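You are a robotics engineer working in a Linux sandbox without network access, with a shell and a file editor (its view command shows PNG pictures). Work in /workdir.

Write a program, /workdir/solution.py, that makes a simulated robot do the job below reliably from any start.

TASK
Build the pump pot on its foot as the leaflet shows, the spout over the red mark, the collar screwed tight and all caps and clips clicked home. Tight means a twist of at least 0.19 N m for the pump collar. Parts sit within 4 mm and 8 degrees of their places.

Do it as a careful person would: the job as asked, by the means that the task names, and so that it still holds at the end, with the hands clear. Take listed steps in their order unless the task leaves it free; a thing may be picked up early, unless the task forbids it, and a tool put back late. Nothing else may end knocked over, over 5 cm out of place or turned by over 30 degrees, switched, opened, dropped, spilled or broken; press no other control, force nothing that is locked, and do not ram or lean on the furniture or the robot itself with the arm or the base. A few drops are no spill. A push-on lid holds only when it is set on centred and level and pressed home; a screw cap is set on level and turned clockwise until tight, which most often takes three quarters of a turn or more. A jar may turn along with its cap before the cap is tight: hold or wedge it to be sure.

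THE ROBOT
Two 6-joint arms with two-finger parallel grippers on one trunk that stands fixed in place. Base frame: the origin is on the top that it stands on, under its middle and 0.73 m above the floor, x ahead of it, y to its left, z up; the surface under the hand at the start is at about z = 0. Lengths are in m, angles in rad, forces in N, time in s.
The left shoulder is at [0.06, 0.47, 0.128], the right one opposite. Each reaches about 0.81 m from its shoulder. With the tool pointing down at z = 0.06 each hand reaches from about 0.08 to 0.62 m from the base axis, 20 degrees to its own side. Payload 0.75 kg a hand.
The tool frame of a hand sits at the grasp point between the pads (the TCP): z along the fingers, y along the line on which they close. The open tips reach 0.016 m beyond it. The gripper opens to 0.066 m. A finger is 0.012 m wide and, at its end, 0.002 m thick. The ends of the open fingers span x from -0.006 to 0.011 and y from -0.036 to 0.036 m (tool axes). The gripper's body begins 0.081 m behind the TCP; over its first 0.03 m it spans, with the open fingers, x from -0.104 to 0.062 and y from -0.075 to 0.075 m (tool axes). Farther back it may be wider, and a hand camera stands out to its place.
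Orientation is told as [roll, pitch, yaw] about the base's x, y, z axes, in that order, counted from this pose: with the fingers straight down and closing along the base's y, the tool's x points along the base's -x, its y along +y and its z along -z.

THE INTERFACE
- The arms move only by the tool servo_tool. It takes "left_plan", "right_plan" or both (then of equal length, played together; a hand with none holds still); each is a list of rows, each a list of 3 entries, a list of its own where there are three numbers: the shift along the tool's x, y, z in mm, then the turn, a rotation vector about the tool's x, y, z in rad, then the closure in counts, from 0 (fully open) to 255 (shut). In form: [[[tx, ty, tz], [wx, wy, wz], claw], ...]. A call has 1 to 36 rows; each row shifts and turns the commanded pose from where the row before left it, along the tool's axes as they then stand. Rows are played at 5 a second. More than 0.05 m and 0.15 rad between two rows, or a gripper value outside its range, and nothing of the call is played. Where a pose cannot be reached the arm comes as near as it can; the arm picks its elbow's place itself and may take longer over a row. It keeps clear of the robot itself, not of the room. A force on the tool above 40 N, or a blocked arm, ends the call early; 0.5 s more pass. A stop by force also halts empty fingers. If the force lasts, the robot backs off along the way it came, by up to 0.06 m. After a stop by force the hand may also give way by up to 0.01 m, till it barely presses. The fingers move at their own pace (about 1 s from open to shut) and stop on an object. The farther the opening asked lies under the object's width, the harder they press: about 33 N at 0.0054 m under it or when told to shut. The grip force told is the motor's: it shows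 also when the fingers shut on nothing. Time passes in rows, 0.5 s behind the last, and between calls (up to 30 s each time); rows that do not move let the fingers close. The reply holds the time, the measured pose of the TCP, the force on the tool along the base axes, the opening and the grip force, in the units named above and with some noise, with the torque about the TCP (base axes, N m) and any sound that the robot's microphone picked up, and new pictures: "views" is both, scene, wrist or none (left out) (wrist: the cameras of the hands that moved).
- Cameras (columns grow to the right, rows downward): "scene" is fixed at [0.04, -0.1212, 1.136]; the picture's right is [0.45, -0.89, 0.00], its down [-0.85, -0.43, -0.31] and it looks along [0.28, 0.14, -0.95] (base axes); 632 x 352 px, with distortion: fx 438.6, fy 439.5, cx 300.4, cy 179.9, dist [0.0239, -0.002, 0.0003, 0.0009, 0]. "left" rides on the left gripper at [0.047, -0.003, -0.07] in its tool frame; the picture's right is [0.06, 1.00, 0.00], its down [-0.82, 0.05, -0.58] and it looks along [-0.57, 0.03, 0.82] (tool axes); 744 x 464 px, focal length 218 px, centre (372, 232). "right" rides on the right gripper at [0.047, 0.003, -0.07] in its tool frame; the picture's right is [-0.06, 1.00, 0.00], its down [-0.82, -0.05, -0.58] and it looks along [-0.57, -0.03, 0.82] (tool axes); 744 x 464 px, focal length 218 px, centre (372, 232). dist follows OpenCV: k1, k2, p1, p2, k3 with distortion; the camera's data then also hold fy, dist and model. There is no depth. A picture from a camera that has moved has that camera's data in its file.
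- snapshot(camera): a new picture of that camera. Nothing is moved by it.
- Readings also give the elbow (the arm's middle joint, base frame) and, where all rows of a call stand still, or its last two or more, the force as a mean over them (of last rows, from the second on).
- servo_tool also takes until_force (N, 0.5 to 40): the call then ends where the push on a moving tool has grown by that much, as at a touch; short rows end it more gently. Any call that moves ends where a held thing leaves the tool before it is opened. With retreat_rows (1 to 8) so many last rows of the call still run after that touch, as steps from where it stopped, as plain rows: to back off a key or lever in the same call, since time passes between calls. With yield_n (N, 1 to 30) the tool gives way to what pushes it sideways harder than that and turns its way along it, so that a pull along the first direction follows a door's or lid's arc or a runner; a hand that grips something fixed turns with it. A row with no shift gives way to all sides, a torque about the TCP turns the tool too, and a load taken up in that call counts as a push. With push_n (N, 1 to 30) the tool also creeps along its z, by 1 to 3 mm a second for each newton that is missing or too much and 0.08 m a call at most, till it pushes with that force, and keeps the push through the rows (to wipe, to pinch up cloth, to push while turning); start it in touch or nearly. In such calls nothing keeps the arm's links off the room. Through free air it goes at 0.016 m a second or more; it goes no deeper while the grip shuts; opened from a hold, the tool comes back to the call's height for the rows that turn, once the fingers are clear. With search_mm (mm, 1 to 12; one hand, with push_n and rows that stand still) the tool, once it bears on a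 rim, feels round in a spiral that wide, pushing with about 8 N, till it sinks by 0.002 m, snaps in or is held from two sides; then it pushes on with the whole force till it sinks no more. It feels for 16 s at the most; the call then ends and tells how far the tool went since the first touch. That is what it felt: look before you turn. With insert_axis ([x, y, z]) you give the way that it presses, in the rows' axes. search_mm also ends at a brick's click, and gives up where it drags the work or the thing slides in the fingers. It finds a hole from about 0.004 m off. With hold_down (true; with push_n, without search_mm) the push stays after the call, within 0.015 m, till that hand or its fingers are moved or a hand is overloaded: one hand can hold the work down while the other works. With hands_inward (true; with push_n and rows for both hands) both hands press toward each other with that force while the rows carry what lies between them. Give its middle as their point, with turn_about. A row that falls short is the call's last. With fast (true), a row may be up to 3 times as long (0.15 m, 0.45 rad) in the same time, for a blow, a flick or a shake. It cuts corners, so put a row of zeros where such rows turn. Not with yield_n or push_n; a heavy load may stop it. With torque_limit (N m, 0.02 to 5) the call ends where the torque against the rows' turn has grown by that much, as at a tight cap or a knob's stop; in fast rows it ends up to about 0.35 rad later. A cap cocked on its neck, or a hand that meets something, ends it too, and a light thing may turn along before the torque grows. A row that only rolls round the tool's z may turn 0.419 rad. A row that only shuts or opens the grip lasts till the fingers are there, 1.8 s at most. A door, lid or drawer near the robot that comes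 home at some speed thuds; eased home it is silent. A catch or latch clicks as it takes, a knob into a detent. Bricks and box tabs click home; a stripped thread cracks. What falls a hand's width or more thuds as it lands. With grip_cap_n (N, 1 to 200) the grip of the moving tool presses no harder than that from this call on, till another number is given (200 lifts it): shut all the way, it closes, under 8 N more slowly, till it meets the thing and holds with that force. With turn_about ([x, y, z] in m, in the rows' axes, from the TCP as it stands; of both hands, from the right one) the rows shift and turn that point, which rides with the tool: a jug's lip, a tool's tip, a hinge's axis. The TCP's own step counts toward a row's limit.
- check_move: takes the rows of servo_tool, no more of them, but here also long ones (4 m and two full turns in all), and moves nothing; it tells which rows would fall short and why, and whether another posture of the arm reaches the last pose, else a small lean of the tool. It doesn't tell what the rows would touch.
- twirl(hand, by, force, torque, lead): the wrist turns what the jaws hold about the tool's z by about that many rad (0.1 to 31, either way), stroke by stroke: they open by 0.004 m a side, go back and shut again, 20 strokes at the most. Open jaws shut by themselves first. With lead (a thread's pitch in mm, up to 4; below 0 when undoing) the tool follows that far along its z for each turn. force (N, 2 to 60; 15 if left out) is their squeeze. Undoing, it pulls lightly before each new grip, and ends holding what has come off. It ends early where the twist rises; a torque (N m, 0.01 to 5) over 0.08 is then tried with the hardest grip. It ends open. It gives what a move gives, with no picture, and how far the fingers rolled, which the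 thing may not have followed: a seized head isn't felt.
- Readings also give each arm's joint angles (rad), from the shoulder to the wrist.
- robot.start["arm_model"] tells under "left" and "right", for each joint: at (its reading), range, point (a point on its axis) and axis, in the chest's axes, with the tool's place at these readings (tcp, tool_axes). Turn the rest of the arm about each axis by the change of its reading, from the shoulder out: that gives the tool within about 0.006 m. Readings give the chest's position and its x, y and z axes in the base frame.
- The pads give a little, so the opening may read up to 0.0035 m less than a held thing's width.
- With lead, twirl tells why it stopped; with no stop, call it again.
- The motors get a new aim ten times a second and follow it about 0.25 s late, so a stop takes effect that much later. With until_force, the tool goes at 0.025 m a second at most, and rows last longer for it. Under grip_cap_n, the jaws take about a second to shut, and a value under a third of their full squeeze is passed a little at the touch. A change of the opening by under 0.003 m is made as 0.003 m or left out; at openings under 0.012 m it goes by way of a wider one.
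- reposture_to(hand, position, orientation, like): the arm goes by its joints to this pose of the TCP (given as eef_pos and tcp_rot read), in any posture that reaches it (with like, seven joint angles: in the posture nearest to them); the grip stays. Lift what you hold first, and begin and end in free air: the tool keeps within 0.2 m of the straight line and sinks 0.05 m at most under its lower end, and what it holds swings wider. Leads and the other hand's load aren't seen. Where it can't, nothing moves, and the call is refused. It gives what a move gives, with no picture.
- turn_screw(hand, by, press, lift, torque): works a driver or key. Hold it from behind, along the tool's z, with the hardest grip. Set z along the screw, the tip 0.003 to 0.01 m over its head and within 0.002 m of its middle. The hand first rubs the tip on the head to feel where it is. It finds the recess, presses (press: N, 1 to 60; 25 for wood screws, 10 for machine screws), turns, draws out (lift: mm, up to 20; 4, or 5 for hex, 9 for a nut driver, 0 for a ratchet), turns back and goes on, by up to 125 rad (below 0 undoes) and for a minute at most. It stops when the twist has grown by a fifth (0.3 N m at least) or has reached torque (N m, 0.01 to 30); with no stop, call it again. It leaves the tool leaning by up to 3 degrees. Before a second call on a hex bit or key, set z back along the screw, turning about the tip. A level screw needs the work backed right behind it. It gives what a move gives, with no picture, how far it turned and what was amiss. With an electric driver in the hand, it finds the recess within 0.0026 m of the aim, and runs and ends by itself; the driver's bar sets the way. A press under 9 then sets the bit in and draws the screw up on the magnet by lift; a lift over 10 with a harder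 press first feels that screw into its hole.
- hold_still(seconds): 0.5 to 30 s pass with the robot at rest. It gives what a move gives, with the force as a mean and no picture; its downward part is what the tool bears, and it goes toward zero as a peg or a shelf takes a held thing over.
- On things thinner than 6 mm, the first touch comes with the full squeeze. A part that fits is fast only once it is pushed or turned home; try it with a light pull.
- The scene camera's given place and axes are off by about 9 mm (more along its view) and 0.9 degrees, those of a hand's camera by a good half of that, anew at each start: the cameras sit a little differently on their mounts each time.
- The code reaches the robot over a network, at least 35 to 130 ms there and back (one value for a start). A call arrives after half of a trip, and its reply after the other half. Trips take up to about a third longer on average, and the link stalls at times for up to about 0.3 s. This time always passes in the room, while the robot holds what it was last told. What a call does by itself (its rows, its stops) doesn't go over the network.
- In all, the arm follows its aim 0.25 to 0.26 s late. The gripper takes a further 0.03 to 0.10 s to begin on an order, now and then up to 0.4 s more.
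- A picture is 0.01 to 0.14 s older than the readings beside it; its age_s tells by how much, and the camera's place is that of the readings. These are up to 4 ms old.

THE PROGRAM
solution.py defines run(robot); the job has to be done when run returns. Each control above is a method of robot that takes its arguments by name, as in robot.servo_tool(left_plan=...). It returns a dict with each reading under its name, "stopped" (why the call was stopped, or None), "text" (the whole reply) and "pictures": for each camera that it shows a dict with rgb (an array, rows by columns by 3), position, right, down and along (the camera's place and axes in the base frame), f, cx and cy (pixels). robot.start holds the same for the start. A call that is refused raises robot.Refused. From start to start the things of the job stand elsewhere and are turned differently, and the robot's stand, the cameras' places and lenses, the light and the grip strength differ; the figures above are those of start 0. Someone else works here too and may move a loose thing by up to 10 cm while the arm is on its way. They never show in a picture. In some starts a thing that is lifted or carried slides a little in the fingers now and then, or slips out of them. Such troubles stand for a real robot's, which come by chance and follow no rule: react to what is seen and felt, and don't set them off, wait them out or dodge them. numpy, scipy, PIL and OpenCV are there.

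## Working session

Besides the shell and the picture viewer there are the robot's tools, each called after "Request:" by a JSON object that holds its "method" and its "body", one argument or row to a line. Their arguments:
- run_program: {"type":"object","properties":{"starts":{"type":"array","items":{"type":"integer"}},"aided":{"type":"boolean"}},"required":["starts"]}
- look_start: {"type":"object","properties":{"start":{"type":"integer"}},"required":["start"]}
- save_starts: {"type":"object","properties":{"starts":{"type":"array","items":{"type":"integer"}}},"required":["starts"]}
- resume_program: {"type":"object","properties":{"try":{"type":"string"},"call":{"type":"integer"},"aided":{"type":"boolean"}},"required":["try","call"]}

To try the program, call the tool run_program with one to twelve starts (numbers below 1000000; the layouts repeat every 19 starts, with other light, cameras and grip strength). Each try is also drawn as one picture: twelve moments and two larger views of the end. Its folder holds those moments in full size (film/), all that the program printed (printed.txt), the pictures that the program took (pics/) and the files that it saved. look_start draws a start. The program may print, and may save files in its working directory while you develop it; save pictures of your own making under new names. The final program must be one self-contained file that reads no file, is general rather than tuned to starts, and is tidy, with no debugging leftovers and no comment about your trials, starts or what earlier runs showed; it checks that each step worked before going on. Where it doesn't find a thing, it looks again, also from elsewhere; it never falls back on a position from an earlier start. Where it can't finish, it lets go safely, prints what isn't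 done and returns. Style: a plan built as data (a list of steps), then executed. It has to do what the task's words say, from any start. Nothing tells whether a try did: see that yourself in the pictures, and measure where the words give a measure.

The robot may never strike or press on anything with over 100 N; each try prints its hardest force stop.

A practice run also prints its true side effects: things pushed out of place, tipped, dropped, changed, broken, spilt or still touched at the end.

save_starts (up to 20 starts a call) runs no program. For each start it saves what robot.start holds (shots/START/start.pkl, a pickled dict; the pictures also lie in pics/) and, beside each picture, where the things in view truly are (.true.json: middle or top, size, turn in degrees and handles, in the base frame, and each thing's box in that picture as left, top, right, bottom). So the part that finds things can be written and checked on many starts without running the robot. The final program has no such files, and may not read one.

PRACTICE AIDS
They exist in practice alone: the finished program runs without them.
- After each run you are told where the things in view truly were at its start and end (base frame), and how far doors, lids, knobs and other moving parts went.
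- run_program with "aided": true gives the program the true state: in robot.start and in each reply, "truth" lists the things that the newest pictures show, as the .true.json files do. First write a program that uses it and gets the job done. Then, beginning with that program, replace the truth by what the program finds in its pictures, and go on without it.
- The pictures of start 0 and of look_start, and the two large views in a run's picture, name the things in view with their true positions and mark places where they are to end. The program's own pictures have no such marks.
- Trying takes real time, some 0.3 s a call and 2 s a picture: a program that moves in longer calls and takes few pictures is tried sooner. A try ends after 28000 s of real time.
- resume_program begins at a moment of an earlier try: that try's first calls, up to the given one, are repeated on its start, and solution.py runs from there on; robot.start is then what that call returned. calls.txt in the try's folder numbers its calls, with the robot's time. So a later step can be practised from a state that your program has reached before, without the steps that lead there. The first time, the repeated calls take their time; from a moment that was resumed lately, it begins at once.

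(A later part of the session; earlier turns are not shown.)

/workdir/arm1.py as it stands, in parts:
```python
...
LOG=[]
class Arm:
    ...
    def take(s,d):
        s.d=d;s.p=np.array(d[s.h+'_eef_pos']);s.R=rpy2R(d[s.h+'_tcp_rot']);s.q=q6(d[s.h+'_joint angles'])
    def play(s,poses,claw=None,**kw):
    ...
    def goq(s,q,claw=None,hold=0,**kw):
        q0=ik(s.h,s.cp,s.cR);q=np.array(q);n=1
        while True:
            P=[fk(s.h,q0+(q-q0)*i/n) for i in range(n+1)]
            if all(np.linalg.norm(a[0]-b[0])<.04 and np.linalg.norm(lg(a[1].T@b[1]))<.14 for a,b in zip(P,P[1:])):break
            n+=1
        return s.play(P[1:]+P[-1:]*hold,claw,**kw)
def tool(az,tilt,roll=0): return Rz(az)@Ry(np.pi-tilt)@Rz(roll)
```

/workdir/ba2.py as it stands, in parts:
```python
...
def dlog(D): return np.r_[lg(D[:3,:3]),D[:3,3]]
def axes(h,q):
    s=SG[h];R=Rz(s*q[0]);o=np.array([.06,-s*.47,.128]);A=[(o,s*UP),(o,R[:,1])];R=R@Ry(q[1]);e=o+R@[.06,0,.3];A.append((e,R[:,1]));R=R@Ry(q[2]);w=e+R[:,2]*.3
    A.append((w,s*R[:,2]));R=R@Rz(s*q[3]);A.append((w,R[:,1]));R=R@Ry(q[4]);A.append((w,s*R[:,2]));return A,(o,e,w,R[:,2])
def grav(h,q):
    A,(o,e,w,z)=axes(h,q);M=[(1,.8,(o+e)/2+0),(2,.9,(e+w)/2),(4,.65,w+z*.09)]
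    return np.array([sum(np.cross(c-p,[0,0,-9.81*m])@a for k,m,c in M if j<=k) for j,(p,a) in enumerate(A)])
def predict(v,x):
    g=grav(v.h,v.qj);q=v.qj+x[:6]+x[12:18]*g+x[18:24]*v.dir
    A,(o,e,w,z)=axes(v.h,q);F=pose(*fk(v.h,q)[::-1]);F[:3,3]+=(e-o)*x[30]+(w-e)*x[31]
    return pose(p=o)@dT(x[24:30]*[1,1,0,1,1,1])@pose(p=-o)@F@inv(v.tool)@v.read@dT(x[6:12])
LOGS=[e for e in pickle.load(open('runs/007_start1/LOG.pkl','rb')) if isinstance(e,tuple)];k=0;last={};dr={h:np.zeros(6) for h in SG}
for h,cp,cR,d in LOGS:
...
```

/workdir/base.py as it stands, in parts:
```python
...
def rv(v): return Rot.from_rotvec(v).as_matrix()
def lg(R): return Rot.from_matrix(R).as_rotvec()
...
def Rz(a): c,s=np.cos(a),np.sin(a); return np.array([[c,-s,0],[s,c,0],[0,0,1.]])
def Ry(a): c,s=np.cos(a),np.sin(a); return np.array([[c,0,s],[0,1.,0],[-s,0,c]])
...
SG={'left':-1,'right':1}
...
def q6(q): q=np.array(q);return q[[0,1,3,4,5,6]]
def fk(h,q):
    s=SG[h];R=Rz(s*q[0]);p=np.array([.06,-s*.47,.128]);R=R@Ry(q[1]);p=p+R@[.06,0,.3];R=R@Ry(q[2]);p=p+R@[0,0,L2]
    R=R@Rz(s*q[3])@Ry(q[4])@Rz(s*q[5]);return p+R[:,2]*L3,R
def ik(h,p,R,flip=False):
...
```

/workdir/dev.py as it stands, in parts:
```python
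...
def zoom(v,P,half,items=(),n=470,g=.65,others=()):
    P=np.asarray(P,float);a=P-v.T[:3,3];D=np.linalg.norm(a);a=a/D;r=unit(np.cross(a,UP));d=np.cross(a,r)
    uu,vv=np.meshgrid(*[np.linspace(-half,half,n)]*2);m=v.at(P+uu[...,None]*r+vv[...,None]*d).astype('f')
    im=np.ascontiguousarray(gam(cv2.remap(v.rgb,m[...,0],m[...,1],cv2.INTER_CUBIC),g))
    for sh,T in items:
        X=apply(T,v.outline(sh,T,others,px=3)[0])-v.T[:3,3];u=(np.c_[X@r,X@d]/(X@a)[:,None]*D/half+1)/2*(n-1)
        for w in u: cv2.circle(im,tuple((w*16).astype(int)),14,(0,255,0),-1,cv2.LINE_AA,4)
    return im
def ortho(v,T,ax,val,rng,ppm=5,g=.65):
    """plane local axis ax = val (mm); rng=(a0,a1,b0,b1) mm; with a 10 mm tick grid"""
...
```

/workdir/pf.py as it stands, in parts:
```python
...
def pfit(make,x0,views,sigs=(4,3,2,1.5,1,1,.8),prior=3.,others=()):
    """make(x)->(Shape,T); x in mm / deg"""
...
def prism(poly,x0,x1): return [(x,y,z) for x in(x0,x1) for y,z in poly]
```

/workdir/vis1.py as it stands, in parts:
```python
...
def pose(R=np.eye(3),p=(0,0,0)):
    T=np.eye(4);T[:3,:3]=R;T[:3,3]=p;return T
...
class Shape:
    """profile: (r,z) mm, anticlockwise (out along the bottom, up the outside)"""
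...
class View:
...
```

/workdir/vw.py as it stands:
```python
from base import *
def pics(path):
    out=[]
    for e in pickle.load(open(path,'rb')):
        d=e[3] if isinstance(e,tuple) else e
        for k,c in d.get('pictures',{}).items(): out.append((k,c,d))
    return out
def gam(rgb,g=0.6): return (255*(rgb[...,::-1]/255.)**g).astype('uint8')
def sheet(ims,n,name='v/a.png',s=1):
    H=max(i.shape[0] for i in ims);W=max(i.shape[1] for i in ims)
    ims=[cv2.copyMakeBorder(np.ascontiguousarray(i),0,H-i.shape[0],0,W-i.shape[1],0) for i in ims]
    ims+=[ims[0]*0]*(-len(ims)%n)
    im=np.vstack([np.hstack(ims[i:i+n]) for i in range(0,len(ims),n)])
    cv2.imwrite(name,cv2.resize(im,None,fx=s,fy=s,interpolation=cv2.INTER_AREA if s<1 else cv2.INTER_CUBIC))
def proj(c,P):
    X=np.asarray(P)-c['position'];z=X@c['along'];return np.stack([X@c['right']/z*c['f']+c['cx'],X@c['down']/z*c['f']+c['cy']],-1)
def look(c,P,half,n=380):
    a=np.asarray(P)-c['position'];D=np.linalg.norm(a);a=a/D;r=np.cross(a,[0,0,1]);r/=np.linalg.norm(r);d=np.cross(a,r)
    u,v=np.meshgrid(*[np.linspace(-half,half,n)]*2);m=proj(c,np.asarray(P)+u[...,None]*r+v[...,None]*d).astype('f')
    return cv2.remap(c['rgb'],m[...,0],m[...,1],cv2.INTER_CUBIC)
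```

View /workdir/v/a.png

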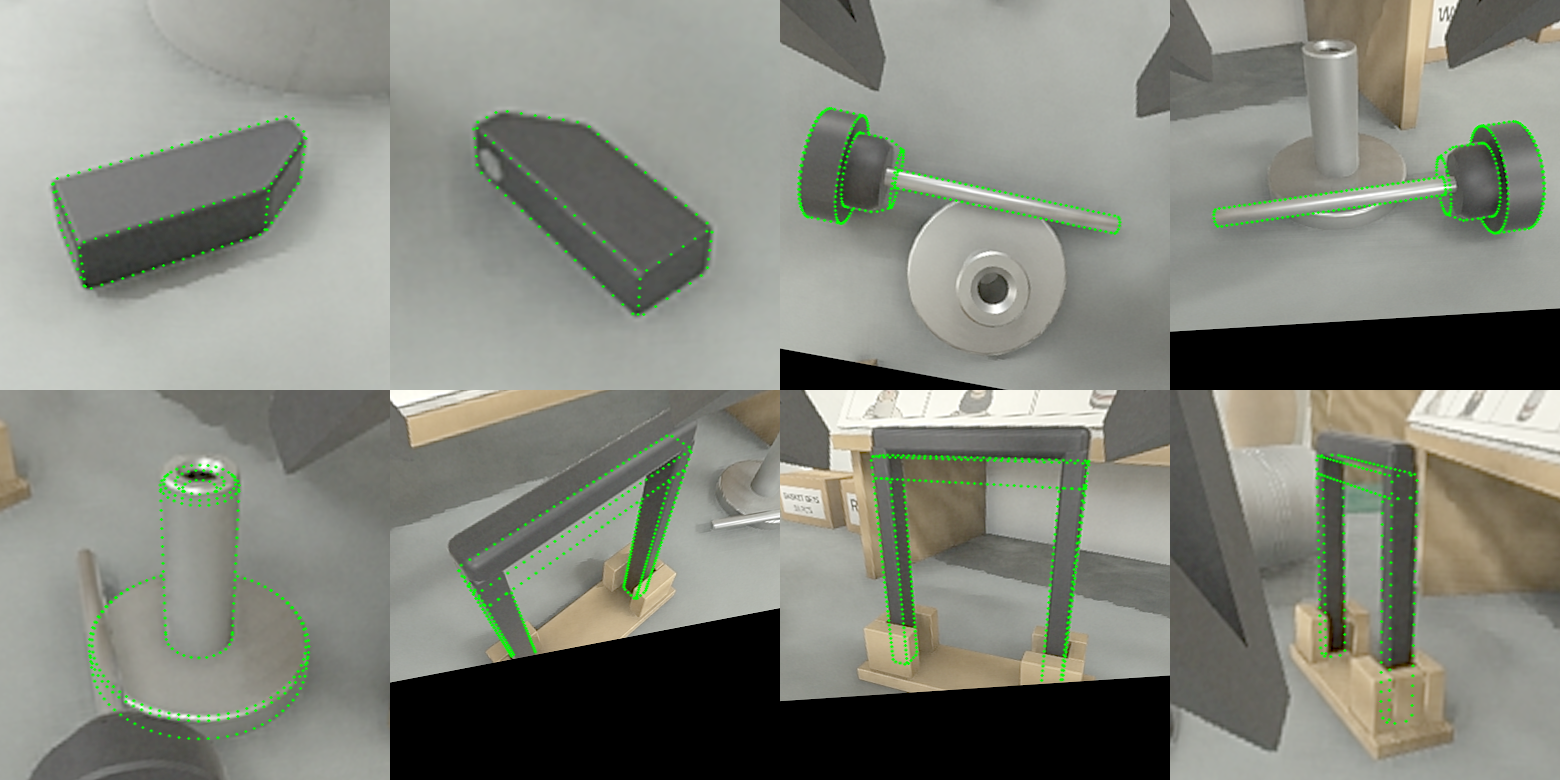

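```bash
cd /workdir && cat > t.py <<'E'
from pf import *
exec(open('shapes2.py').read())
V,T=pickle.load(open('v/V2.pkl','rb'))
D=np.radians
def riser(x):
    r0,z1,r1,z1b,r2,z2,r3,z3,z4,r4,px,py,pz,yaw,tilt=x
    return Shape([(0,0),(r0,0),(r0,z1),(r1,z1),(r2,z1b),(r2,z2),(r3,z2),(r3,z3),(r4,z4),(0,z4)]),pose(Rz(D(yaw))@Ry(D(tilt)),[px/1e3,py/1e3,pz/1e3])@pose(p=[0,0,-.067])
y=pfit(riser,[4,104,12,108,16,119.5,23.3,132,133.5,22,479.6,-89,16,-110,83],V[37:41]+V[62:64],sigs=(2,1.5,1,1,1))
ims=[zoom(V[i],[.48,-.088,.017],.085,[riser(y)],n=390,g=.5) for i in (37,40)]
def stand(x):
    r0,z0,r1,z1,r2,px,py=x
    return Shape([(0,0),(r0,0),(r0,z0-1),(r0-1,z0),(r1,z0),(r1,z1-1),(r1-1,z1),(r2+2,z1),(r2,z1-2),(r2,z0),(0,z0)]),pose(p=[px/1e3,py/1e3,0])
z=pfit(stand,[35,8,11,70,5,514.5,-88],V[37:41]+V[62:64],others=[riser(y)],sigs=(2,1.5,1,1,1))
ims+=[zoom(V[i],[.513,-.088,.03],.06,[stand(z)],n=390,g=.5) for i in (39,)]
def handle(x):
    a,b,t,z0,z1,px,py,yaw,hx,hy,hz,j0,j1,k0,k1,jz=x
    B=[box(a,b,-t,t,6,z0),box(-a,-b,-t,t,6,z0),prism([(-t,z0),(t,z0),(t,z1-2),(t-2,z1),(2-t,z1),(-t,z1-2)],-b,b),box(-hx,hx,-hy,hy,0,hz)]
    B+=[box(s*j0,s*j1,r*k0,r*k1,hz,jz) for s in(-1,1) for r in(-1,1)]
    return Shape([],B),pose(Rz(D(yaw)),[px/1e3,py/1e3,0])
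w=pfit(handle,[39.4,48.8,6,121,132,472.8,99.7,103.8,60,20,6,31,57,8,17,30],[V[i] for i in(32,33,3,2,1,39,40)],sigs=(4,4,3,2,1.5,1,1))
ims+=[zoom(V[i],[.475,.1,.06],.1,[handle(w)],n=390,g=.5) for i in (32,33,39)]
ims+=[ortho(V[0],T['turntable foot'],2,7,(-20,20,-80,-40),9),ortho(V[1],T['turntable foot'],2,7,(-20,20,-80,-40),9)]
sheet(ims,4)
E
python t.py
```

```text
[   4.   104.7   12.7  108.1   16.   119.1   23.3  132.2  133.    22.4  479.6  -89.1   15.9 -110.1   83.1] inl 0.82
[ 35.6   8.5  11.   69.3   4.6 514.7 -88.1] inl 0.83
[ 39.4  48.9   6.1 122.6 134.9 472.9  99.7 103.9  57.9  19.8   7.   30.3  57.9   8.3  17.7  33. ] inl 0.84
```

View /workdir/v/a.png

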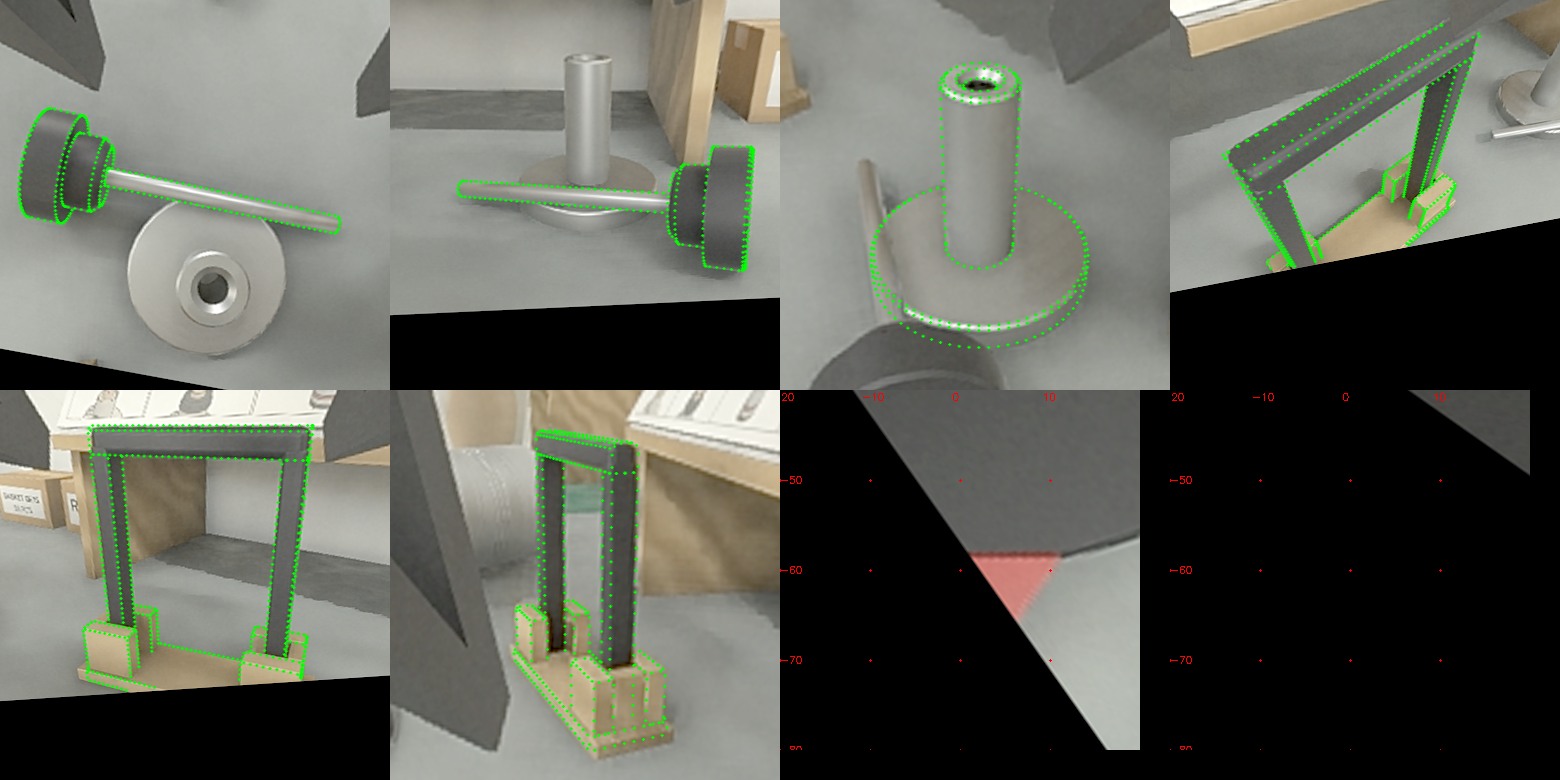

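```bash
cd /workdir
cat > cal1.py <<'E'
from pf import *
D=np.radians
CAL={'left':np.r_[D([-.66,.70,.15,2.10,-.40,.75]),D([.22,.59,-.31]),-.002,.0024,.0041,D([-.05,-.54]),-.0013,.0019,-.0003],
'right':np.r_[D([.90,.03,-.59,-2.66,-1.35,-.28]),D([-.20,-.16,-.19]),.0002,-.005,-.0085,D([-.17,.42]),-.0067,.0023,-.0005]}
def truetool(h,d):
    x=CAL[h];o=np.array([.06,-SG[h]*.47,.128]);q=q6(d[h+'_joint angles'])
    return pose(p=o)@pose(rv(np.r_[x[12:14],0]),x[14:])@pose(p=-o)@pose(*fk(h,q+x[:6])[::-1])
def trueview(h,c,d):
    v=View(c);x=CAL[h];v.tool=truetool(h,d);v.T=v.tool@inv(pose(*fk(h,q6(d[h+'_joint angles']))[::-1]))@v.read@pose(rv(x[6:9]),x[9:12]);v.d=d;v.h=h;return v
E
cat > t.py <<'E'
from cal1 import *
P=pics('runs/006_start1/LOG.pkl')
ims=[]
for i in (0,1,2,8):
    h,c,d=P[i];v=trueview(h,c,d);Tl=truetool('left',d);e=inv(Tl)@v.T;print(h,e[:3,3],d['left_width'])
    ax=int(abs(e[:2,3]).argmax());
    ims.append(ortho(v,Tl,ax,(3 if ax==0 else np.sign(e[1,3])*d['left_width']*500),(-75,75,-110,30),4,g=.45))
sheet(ims,2)
E
python t.py
```

```text
Traceback (most recent call last):
  File "/workdir/t.py", line 5, in <module>
    h,c,d=P[i];v=trueview(h,c,d);Tl=truetool('left',d);e=inv(Tl)@v.T;print(h,e[:3,3],d['left_width'])
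                 ~~~~~~~~^^^^^^^
  File "/workdir/cal1.py", line 9, in trueview
    v=View(c);x=CAL[h];v.tool=truetool(h,d);v.T=v.tool@inv(pose(*fk(h,q6(d[h+'_joint angles']))[::-1]))@v.read@pose(rv(x[6:9]),x[9:12]);v.d=d;v.h=h;return v
                              ~~~~~~~~^^^^^
  File "/workdir/cal1.py", line 6, in truetool
    x=CAL[h];o=np.array([.06,-SG[h]*.47,.128]);q=q6(d[h+'_joint angles'])
                                                    ~^^^^^^^^^^^^^^^^^^^
KeyError: 'right_joint angles'
```

View /workdir/v/a.png

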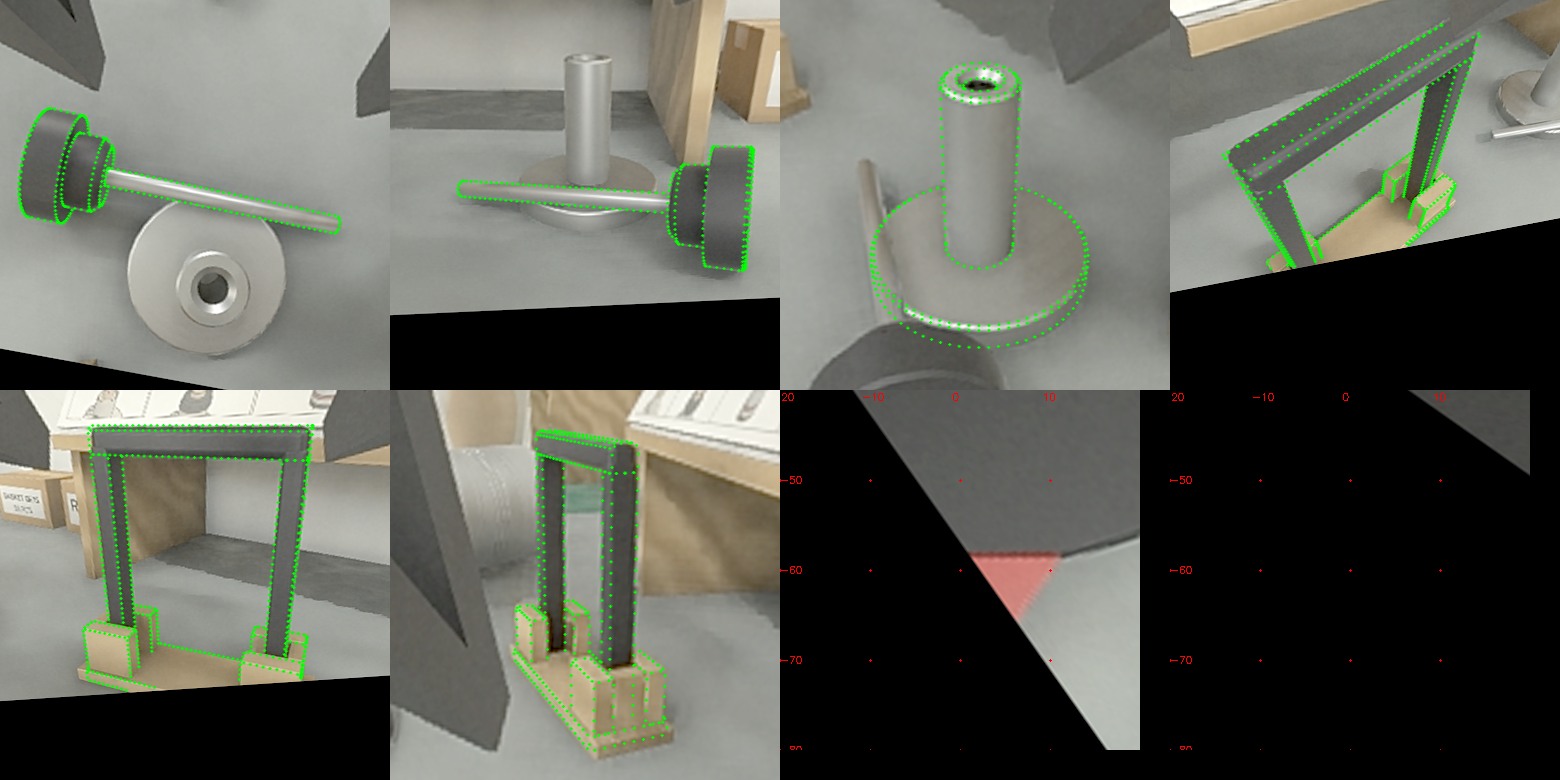

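```bash
cd /workdir && python - <<'E'
import re
s=open('vw.py').read()
s=s.replace("    out=[]\n","    out=[];last={}\n").replace("        for k,c in d.get('pictures',{}).items(): out.append((k,c,d))","        last={**last,**d}\n        for k,c in d.get('pictures',{}).items(): out.append((k,c,last))")
open('vw.py','w').write(s)
E
python t.py; python - <<'E'
import pickle
L=pickle.load(open('/workdir/runs/006_start1/LOG.pkl','rb'))
for e in L:
    if not isinstance(e,tuple): print(e.keys(),e['text']); print({k:v for k,v in list(e['pictures'].values())[0].items() if k!='rgb'});break
print(L[0][3]['text'])
E
```

```text
right [ 0.015 -0.35  -0.048] 0.0659
right [-0.35  -0.017 -0.047] 0.0659
right [-0.174  0.304 -0.046] 0.0659
right [-0.351 -0.015 -0.047] 0.0
dict_keys(['stopped', 'text', 'taken', 'truth', 'pictures']) taken
{'position': array([ 0.2678, -0.1791,  0.2703]), 'right': array([-0.9981,  0.0092,  0.0613]), 'down': array([ 0.0547, -0.3306,  0.9421]), 'along': array([0.029 , 0.9437, 0.3295]), 'f': 217.9, 'cx': 372.0, 'cy': 232.0, 'age_s': 0.043}
clock: 1.6
left_eef_pos: [0.3611, 0.2101, 0.2097]
left_tcp_rot: [0.005, 0.009, 0.0]
left_force: [0.5, -0.6, 0.7]
left_ft_torque: [0.07, -0.05, 0.03]
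left_width: 0.0659
left_gripper_force: 0.1
left_joint angles: [0.71, 0.138, 0.0, 1.459, 0.002, 1.557, 0.71]
left_elbow: [0.1359, 0.4051, 0.417]
right_eef_pos: [0.2518, -0.1973, 0.2531]
right_tcp_rot: [-0.012, 0.009, 0.003]
right_force: [3.1, 4.4, 1.5]
right_ft_torque: [0.13, -0.09, 0.04]
right_width: 0.0659
right_gripper_force: 0.2
right_joint angles: [0.958, -0.073, 0.0, 1.574, 0.002, 1.658, 0.955]
right_elbow: [0.0811, -0.4391, 0.4319]
right joints allow a turn about the tool's z of: [2.094, -4.014]
chest position: [0.0001, 0.0002, 0.128]
chest axes: [[1.0, 0.0, 0.0], [0.0, 1.0, 0.0], [0.0, 0.0, 1.0]]
```

View /workdir/v/a.png

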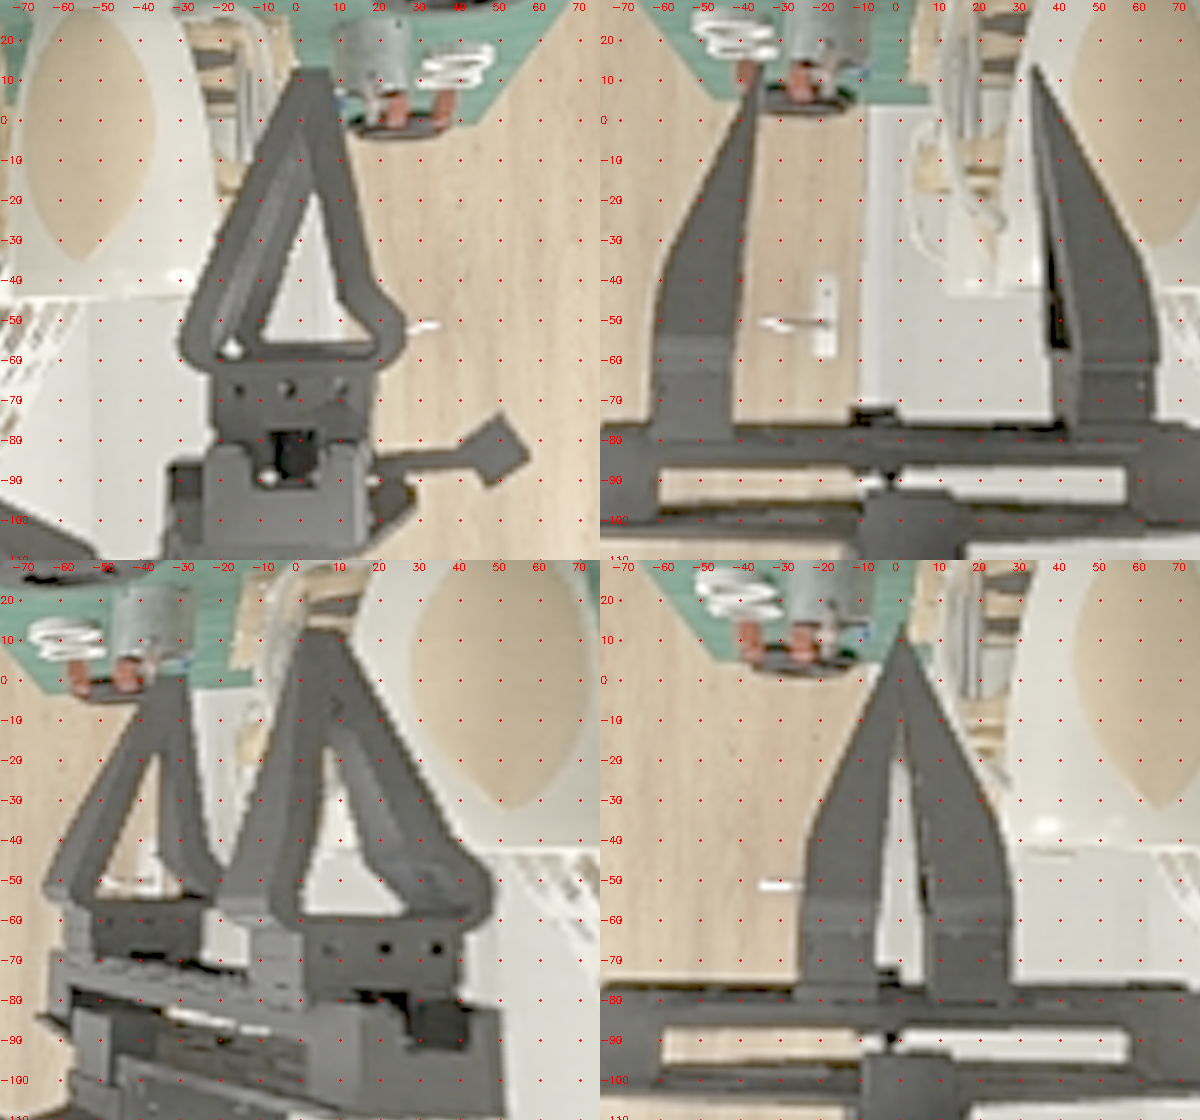

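```bash
cd /workdir
cat > t.py <<'E'
from cal1 import *
import matplotlib; matplotlib.use('Agg'); import matplotlib.pyplot as plt
exec(open('ba2.py').read().split('def axes')[1].split('def predict')[0].join(['def axes','']))
L=[e for e in pickle.load(open('runs/007_start1/LOG.pkl','rb')) if isinstance(e,tuple)]
last={};rows=[]
for h,cp,cR,d in L:
    q=q6(d[h+'_joint angles']);c=ik(h,cp,cR)
    if h in last: rows.append(np.r_[q-c,c-last[h],grav(h,q),h=='left','what' in d])
    last[h]=c
R=np.array(rows);R=R[R[:,-1]>0]
f,a=plt.subplots(2,6,figsize=(18,7))
for j in range(6):
    a[0,j].scatter(R[:,6+j],R[:,j]*1e3,c=R[:,18]);a[1,j].scatter(R[:,12+j],R[:,j]*1e3,c=np.sign(R[:,6+j]))
plt.tight_layout();plt.savefig('v/a.png',dpi=80)
E
python t.py
```

```text
Traceback (most recent call last):
  File "/workdir/t.py", line 2, in <module>
    import matplotlib; matplotlib.use('Agg'); import matplotlib.pyplot as plt
    ^^^^^^^^^^^^^^^^^
ModuleNotFoundError: No module named 'matplotlib'
```

```bash
cd /workdir && sed -i '/matplotlib/d;/plt\./d;/a\[0,j\]/d' t.py && cat >> t.py <<'E'
    A=np.c_[np.ones(len(R)),np.sign(R[:,6+j]),R[:,12+j]];k=abs(R[:,6+j])>.05
    x=np.linalg.lstsq(A[k],R[k,j]*1e3,rcond=None)[0];print(j,x,'res',np.std(A[k]@x-R[k,j]*1e3),'std',R[k,j].std()*1e3)
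print(np.c_[R[:14,:6]*1e3,R[:14,6:12]].round(1))
E
python t.py
```

```text
0 [-1.287 -2.154  0.   ] res 3.3446219864441074 std 3.9304115833571904
1 [  5.81  -15.53    0.156] res 6.959260209365692 std 10.837328780696343
2 [-1.117 -5.7   -0.581] res 6.469837211029594 std 7.200756020559134
3 [ -0.468  -5.059 -12.025] res 12.985657761346577 std 13.548915374369306
4 [ 1.683 -1.629  0.921] res 6.990238887104659 std 7.0643796295124766
5 [-2.115 -2.881  0.   ] res 12.083471596594295 std 12.420000987409873
[[  3.5  -5.8  -5.3  -4.    6.3   2.3   0.    0.    0.4  -0.   -0.5   0. ]
 [  3.  -11.1  -1.1 -13.    3.4  11.9   0.    0.2   0.5  -0.4  -0.6   0.6]
 [ -1.4   0.9  -2.   -7.4   1.7  -3.8   0.    0.5  -0.9   0.4   1.3   1. ]
 [ -5.7  25.7   3.5  -3.5   2.2   7.7   0.2  -0.1   0.5  -0.6  -0.3  -0.1]
 [  2.4  -8.8  -6.7  -7.6   9.2   1.1   0.    0.1   0.6  -0.   -0.7   0.1]
 [  3.3  -6.3 -11.  -14.6  -0.3   7.5   0.    0.1   0.1   0.   -0.2  -0.2]
 [  2.2 -10.1  -7.7   9.2   0.4 -22.5  -0.    0.4   0.1  -0.7   0.2   0.8]
 [-16.3  -6.7  -5.2  -5.3  -3.5 -15.4   0.    0.1   0.5   0.   -0.6  -0.1]
 [ -4.2 -10.2   0.2 -18.8   1.9   8.5   0.    0.2   0.2  -0.   -0.3   0.2]
 [  5.7 -23.1  -5.9   2.6   3.6  11.7   0.    0.2   0.3  -0.   -0.5  -0.1]
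 [  3.2  -0.5  -1.6  -8.8   5.3  15.8   0.    0.4   0.3   0.1  -0.6   0.5]
 [  0.3  -8.9  -4.1  10.1  -2.4  -7.8   0.    0.4   0.4  -0.1  -0.7  -0.5]
 [  7.6 -16.1  -1.8  -6.8   1.6   8.4  -0.    0.1   0.6  -0.   -0.8   0. ]
 [ -9.5  -4.5 -10.4   1.1   3.  -16.7   0.    0.2   0.5   0.5  -0.6  -0.6]]
```

```bash
cd /workdir && cat > ex4.py <<'E'
def run(robot):
    a=Arm(robot,'left');h='left'
    p=np.array([.31,.07,.2]);R=tool(np.arctan2(.07-.47,.25),.3);q0=ik(h,p,R)
    def rep(tag,q=None):
        q=q0 if q is None else q;pp,RR=fk(h,q)
        print('%-8s t%.1f'%(tag,a.d['clock']),((a.q-q)*1e3).round(0),((a.p-pp)*1e3).round(1),np.degrees(lg(a.R@RR.T)).round(1),a.d['left_force'])
    a.goq(q0);rep('arr')
    for s in(.5,1,2,4,8): a.take(robot.hold_still(seconds=s));rep('hold')
    for k in range(2):a.play([(p,R)]*3);rep('rows')
    for sg in(1,-1,1):
        for k in range(6):
            q=ik(h,a.cp,a.cR)+sg*.008;a.play([fk(h,q)]);print(((q-q0)*1e3).round(0)[0],end=' ');rep('ramp')
    rng=np.random.default_rng(0)
    for per in(1,2):
      for amp in(.02,.04):
        a.goq(q0+rng.normal(0,.1,6));a.goq(q0);rep('arr')
        a.play([fk(h,q0+amp*(1-k/12)*(-1)**(k//per)) for k in range(13)]);rep('dith%d %.2f'%(per,amp))
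    for t in range(2):
        a.goq(q0+rng.normal(0,.1,6));a.goq(q0);rep('arr');c=q0.copy()
        for k in range(6):
            c+=(q0-a.q)*.8;a.play([fk(h,c)]);rep('int')
E
cat base.py arm1.py ex4.py > solution.py
```

```text
(no output)
```

Request:
{"method": "run_program", "body": {
  "starts": [1],
  "aided": true
}}

```text
start 1: the program crashed; ended at 43 s after 32 calls; force stops 0; side effects: none; picture: runs/008_start1/film.png
truly, at the start (base frame, m): turntable foot middle [0.312, 0.067, 0.016], turned -81.0 degrees; ball ring middle [0.159, 0.042, 0.004], turned 76.0 degrees; bottom pan middle [0.146, 0.313, 0.014], turned 157.0 degrees; liner seat middle [0.18, 0.169, 0.012], turned -67.0 degrees; wide glass liner middle [0.363, 0.23, 0.067], turned 179.0 degrees; trim band middle [0.22, 0.516, 0.008], turned 157.0 degrees; neck seal middle [0.166, -0.097, 0.004], turned -69.0 degrees; riser tube middle [0.48, -0.088, 0.017], turned -19.0 degrees; pump bellows middle [0.413, -0.241, 0.014], turned 139.0 degrees; pump spring middle [0.368, -0.056, 0.014], turned 47.0 degrees; push plate middle [0.32, -0.232, 0.014], turned -126.0 degrees; pivot cap middle [0.287, 0.368, 0.008], turned -79.0 degrees; steel jacket middle [0.409, 0.377, 0.054], turned 125.0 degrees; pot shoulder middle [0.229, -0.375, 0.041], turned 137.0 degrees; pouring spout middle [0.07, -0.072, 0.007], turned 136.0 degrees; pump collar middle [0.253, -0.111, 0.011], turned -91.0 degrees
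truly, at the end (base frame, m): turntable foot middle [0.312, 0.067, 0.016], turned -81.0 degrees; ball ring middle [0.159, 0.042, 0.004], turned 76.0 degrees; bottom pan middle [0.146, 0.313, 0.014], turned 157.0 degrees; liner seat middle [0.18, 0.169, 0.012], turned -67.0 degrees; wide glass liner middle [0.363, 0.23, 0.067], turned 179.0 degrees; trim band middle [0.22, 0.516, 0.008], turned 157.0 degrees; neck seal middle [0.166, -0.097, 0.004], turned -69.0 degrees; riser tube middle [0.48, -0.088, 0.017], turned -19.0 degrees; pump bellows middle [0.413, -0.241, 0.014], turned 139.0 degrees; pump spring middle [0.368, -0.056, 0.014], turned 47.0 degrees; push plate middle [0.32, -0.232, 0.014], turned -126.0 degrees; pivot cap middle [0.287, 0.368, 0.008], turned -79.0 degrees; steel jacket middle [0.409, 0.377, 0.054], turned 125.0 degrees; pot shoulder middle [0.229, -0.375, 0.041], turned 137.0 degrees; pouring spout middle [0.07, -0.072, 0.007], turned 136.0 degrees; pump collar middle [0.253, -0.111, 0.011], turned -91.0 degrees
.0 ramp     t26.5 [40. 29. 40. 31. 34. 38.] [-28.6  -0.  -29. ] [ 3.9  5.  -0.1] [0.7, 1.1, 1.4]
48.0 ramp     t27.3 [49. 40. 44. 35. 44. 45.] [-34.   -0.1 -35. ] [ 4.9  6.  -0.1] [0.9, 0.0, 1.9]
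40.0 ramp     t28.0 [44. 40. 42. 35. 44. 40.] [-31.5   0.3 -34.4] [ 4.8  6.  -0.1] [-2.0, 3.0, -0.6]
32.0 ramp     t28.8 [35. 40. 37. 28. 36. 31.] [-25.5   0.4 -32.9] [ 4.4  5.1 -0. ] [-2.4, 2.8, -1.7]
24.0 ramp     t29.5 [26. 40. 25. 23. 32. 24.] [-18.8  -0.  -28.3] [3.8 4.2 0.1] [-0.7, 2.2, -2.1]
16.0 ramp     t30.3 [21. 40. 12. 10. 27. 23.] [-13.6  -1.1 -24.1] [3.3 3.2 0.2] [-0.6, 0.5, -2.0]
8.0 ramp     t31.1 [13. 36. 12.  3. 16. 14.] [ -7.3   0.2 -21.1] [2.8 2.3 0.2] [0.4, -2.2, -1.9]
-0.0 ramp     t31.8 [ 4. 22. 11. -5. -3.  7.] [ -1.    0.6 -14. ] [1.5 0.8 0.1] [1.1, -3.2, -0.9]
8.0 ramp     t32.6 [ 7. 22. 11.  0.  6.  9.] [ -4.    0.1 -13.9] [1.6 1.3 0. ] [0.5, -0.8, -1.4]
16.0 ramp     t33.3 [16. 22. 11.  7. 18. 16.] [ -9.5  -0.3 -14.3] [2.1 2.  0. ] [0.3, 0.3, -0.6]
24.0 ramp     t34.2 [23. 22. 21. 14. 22. 23.] [-15.   -0.  -18.1] [2.5 2.8 0. ] [1.2, -2.3, 2.6]
32.0 ramp     t35.0 [26. 27. 23. 24. 34. 26.] [-20.1  -0.2 -21.9] [3.1 4.1 0. ] [0.0, 0.0, 0.1]
40.0 ramp     t35.7 [39. 29. 38. 33. 36. 35.] [-27.7  -0.2 -27.8] [ 3.8  5.  -0.1] [0.0, -0.4, 2.0]
48.0 ramp     t36.5 [44. 40. 42. 38. 44. 38.] [-32.1  -0.1 -34.9] [ 4.9  6.  -0.1] [0.5, -0.2, 0.9]
arr      t38.2 [-1. 17.  5.  0. -4. -2.] [ 0.7  0.1 -9.4] [0.8 0.5 0. ] [-2.1, 1.4, -2.3]
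dith1 0.02 t41.3 [-0. 10.  7. -5. -4. -0.] [ 1.   0.9 -6.8] [ 0.7  0.1 -0. ] [1.4, -3.5, -0.1]
arr      t43.2 [  4.  34. -14. -10.  -4.  -5.] [  3.1  -4.6 -10.6] [ 1.  -0.1 -0.5] [2.8, -5.7, 1.4]
Traceback (most recent call last):
  File "solution.py", line 85, in run
    a.play([fk(h,q0+amp*(1-k/12)*(-1)**(k//per)) for k in range(13)]);rep('dith%d %.2f'%(per,amp))
    ~~~~~~^^^^^^^^^^^^^^^^^^^^^^^^^^^^^^^^^^^^^^^^^^^^^^^^^^^^^^^^^^^
  File "solution.py", line 53, in play
    d=s.r.servo_tool(**{s.h+'_plan':rows},**(kw if k+36>=len(poses) else {}));s.take(d)
Refused: row 2 steps farther than a row can; nothing moved
```

```bash
cd /workdir && cat runs/008*/printed.txt | head -32
```

```text
arr      t2.2 [ 2. -4.  5. -5. -1.  9.] [-0.7  1.6  0.7] [ 0.  -0.2  0.5] [-0.6, 1.3, 0.8]
hold     t3.2 [ 4. -4.  5. -7. -1.  9.] [-1.1  1.   0.1] [ 0.1 -0.2  0.3] [-2.1, 3.1, 0.0]
hold     t4.8 [ 4. -2.  5. -7. -1.  9.] [-1.1  0.8  0.1] [ 0.1 -0.2  0.3] [-0.6, 2.3, 0.4]
hold     t7.3 [ 4. -2.  4. -7. -3.  9.] [-1.1  0.6  0.1] [ 0.  -0.3  0.3] [-2.0, 2.6, 0.0]
hold     t11.9 [ 6. -0.  4. -7. -3.  9.] [-1.   0.1  0. ] [ 0.  -0.3  0.2] [-2.4, 1.4, -0.6]
hold     t20.4 [ 6.  1.  4. -9. -3.  9.] [-0.9  0.1 -0.9] [ 0.1 -0.2  0.2] [-1.0, 1.5, 0.1]
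rows     t21.6 [ 6.  1.  2. -9. -3.  9.] [-0.9  0.1 -1. ] [ 0.1 -0.2  0.2] [-1.2, 0.9, 0.1]
rows     t22.7 [ 6.  1.  2. -9. -3.  9.] [-0.9 -0.  -1. ] [ 0.1 -0.2  0.2] [-0.7, 1.2, 0.3]
8.0 ramp     t23.5 [ 9.  1.  7. -3. -3. 10.] [-3.6 -0.7 -2.4] [0.3 0.1 0.2] [-0.4, -0.1, 2.2]
16.0 ramp     t24.2 [18. 12. 11.  3. 11. 17.] [-9.3 -1.1 -9.2] [1.3 1.3 0.1] [1.4, -0.8, 1.2]
24.0 ramp     t25.0 [23. 19. 21. 14. 15. 23.] [-15.1  -1.1 -16.6] [2.  2.6 0.1] [-0.2, -0.1, 1.1]
32.0 ramp     t25.8 [32. 22. 35. 24. 20. 30.] [-21.8  -0.4 -23.3] [2.9 3.8 0. ] [1.2, -0.3, 1.9]
40.0 ramp     t26.5 [40. 29. 40. 31. 34. 38.] [-28.6  -0.  -29. ] [ 3.9  5.  -0.1] [0.7, 1.1, 1.4]
48.0 ramp     t27.3 [49. 40. 44. 35. 44. 45.] [-34.   -0.1 -35. ] [ 4.9  6.  -0.1] [0.9, 0.0, 1.9]
40.0 ramp     t28.0 [44. 40. 42. 35. 44. 40.] [-31.5   0.3 -34.4] [ 4.8  6.  -0.1] [-2.0, 3.0, -0.6]
32.0 ramp     t28.8 [35. 40. 37. 28. 36. 31.] [-25.5   0.4 -32.9] [ 4.4  5.1 -0. ] [-2.4, 2.8, -1.7]
24.0 ramp     t29.5 [26. 40. 25. 23. 32. 24.] [-18.8  -0.  -28.3] [3.8 4.2 0.1] [-0.7, 2.2, -2.1]
16.0 ramp     t30.3 [21. 40. 12. 10. 27. 23.] [-13.6  -1.1 -24.1] [3.3 3.2 0.2] [-0.6, 0.5, -2.0]
8.0 ramp     t31.1 [13. 36. 12.  3. 16. 14.] [ -7.3   0.2 -21.1] [2.8 2.3 0.2] [0.4, -2.2, -1.9]
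-0.0 ramp     t31.8 [ 4. 22. 11. -5. -3.  7.] [ -1.    0.6 -14. ] [1.5 0.8 0.1] [1.1, -3.2, -0.9]
8.0 ramp     t32.6 [ 7. 22. 11.  0.  6.  9.] [ -4.    0.1 -13.9] [1.6 1.3 0. ] [0.5, -0.8, -1.4]
16.0 ramp     t33.3 [16. 22. 11.  7. 18. 16.] [ -9.5  -0.3 -14.3] [2.1 2.  0. ] [0.3, 0.3, -0.6]
24.0 ramp     t34.2 [23. 22. 21. 14. 22. 23.] [-15.   -0.  -18.1] [2.5 2.8 0. ] [1.2, -2.3, 2.6]
32.0 ramp     t35.0 [26. 27. 23. 24. 34. 26.] [-20.1  -0.2 -21.9] [3.1 4.1 0. ] [0.0, 0.0, 0.1]
40.0 ramp     t35.7 [39. 29. 38. 33. 36. 35.] [-27.7  -0.2 -27.8] [ 3.8  5.  -0.1] [0.0, -0.4, 2.0]
48.0 ramp     t36.5 [44. 40. 42. 38. 44. 38.] [-32.1  -0.1 -34.9] [ 4.9  6.  -0.1] [0.5, -0.2, 0.9]
arr      t38.2 [-1. 17.  5.  0. -4. -2.] [ 0.7  0.1 -9.4] [0.8 0.5 0. ] [-2.1, 1.4, -2.3]
dith1 0.02 t41.3 [-0. 10.  7. -5. -4. -0.] [ 1.   0.9 -6.8] [ 0.7  0.1 -0. ] [1.4, -3.5, -0.1]
arr      t43.2 [  4.  34. -14. -10.  -4.  -5.] [  3.1  -4.6 -10.6] [ 1.  -0.1 -0.5] [2.8, -5.7, 1.4]
Traceback (most recent call last):
```

```bash
cd /workdir && cat > ex4.py <<'E'
def run(robot):
    h='left';a=Arm(robot,h);rng=np.random.default_rng(0);OUT=[]
    for p,til in(([.31,.07,.2],.3),([.3,.1,.08],0),([.3,.02,.27],.6)):
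        p=np.array(p);R=tool(np.arctan2(p[1]-.47,p[0]-.06),til)
        lag=np.array([[-4,-20,-6,-5,-5,-5],[4,8,6,7,5,7]])*1e-3
        a.goq(ik(h,p+[0,0,.02],R))
        for k,dz in enumerate([0]*7+[-3,-6,-9,-12,-15,-18,-21,-21,-21,-21]):
            pt=p+[0,0,dz/1e3];qt=ik(h,pt,R);q=ik(h,a.p,a.R);d=qt-q;c=ik(h,a.cp,a.cR);mv=abs(d)>[.0006,.002,.001,.0015,.001,.003];s=(d>0)*1;J=np.arange(6)
            c=np.where(mv,qt+lag[s,J],c);a.play([fk(h,c)]);q2=ik(h,a.p,a.R)
            lag[s,J]+=np.where(mv,.7*(c-q2-lag[s,J]),0)
            print(dz,'want',(d*1e3).round(1),'got',((q2-q)*1e3).round(1),'lag',((c-q2)*1e3).round(0),'err',((a.p-pt)*1e3).round(1))
            OUT.append((d,q2-q,c-q2,a.p-pt))
    pickle.dump(OUT,open('OUT.pkl','wb'))
E
cat base.py arm1.py ex4.py > solution.py
```

```text
(no output)
```

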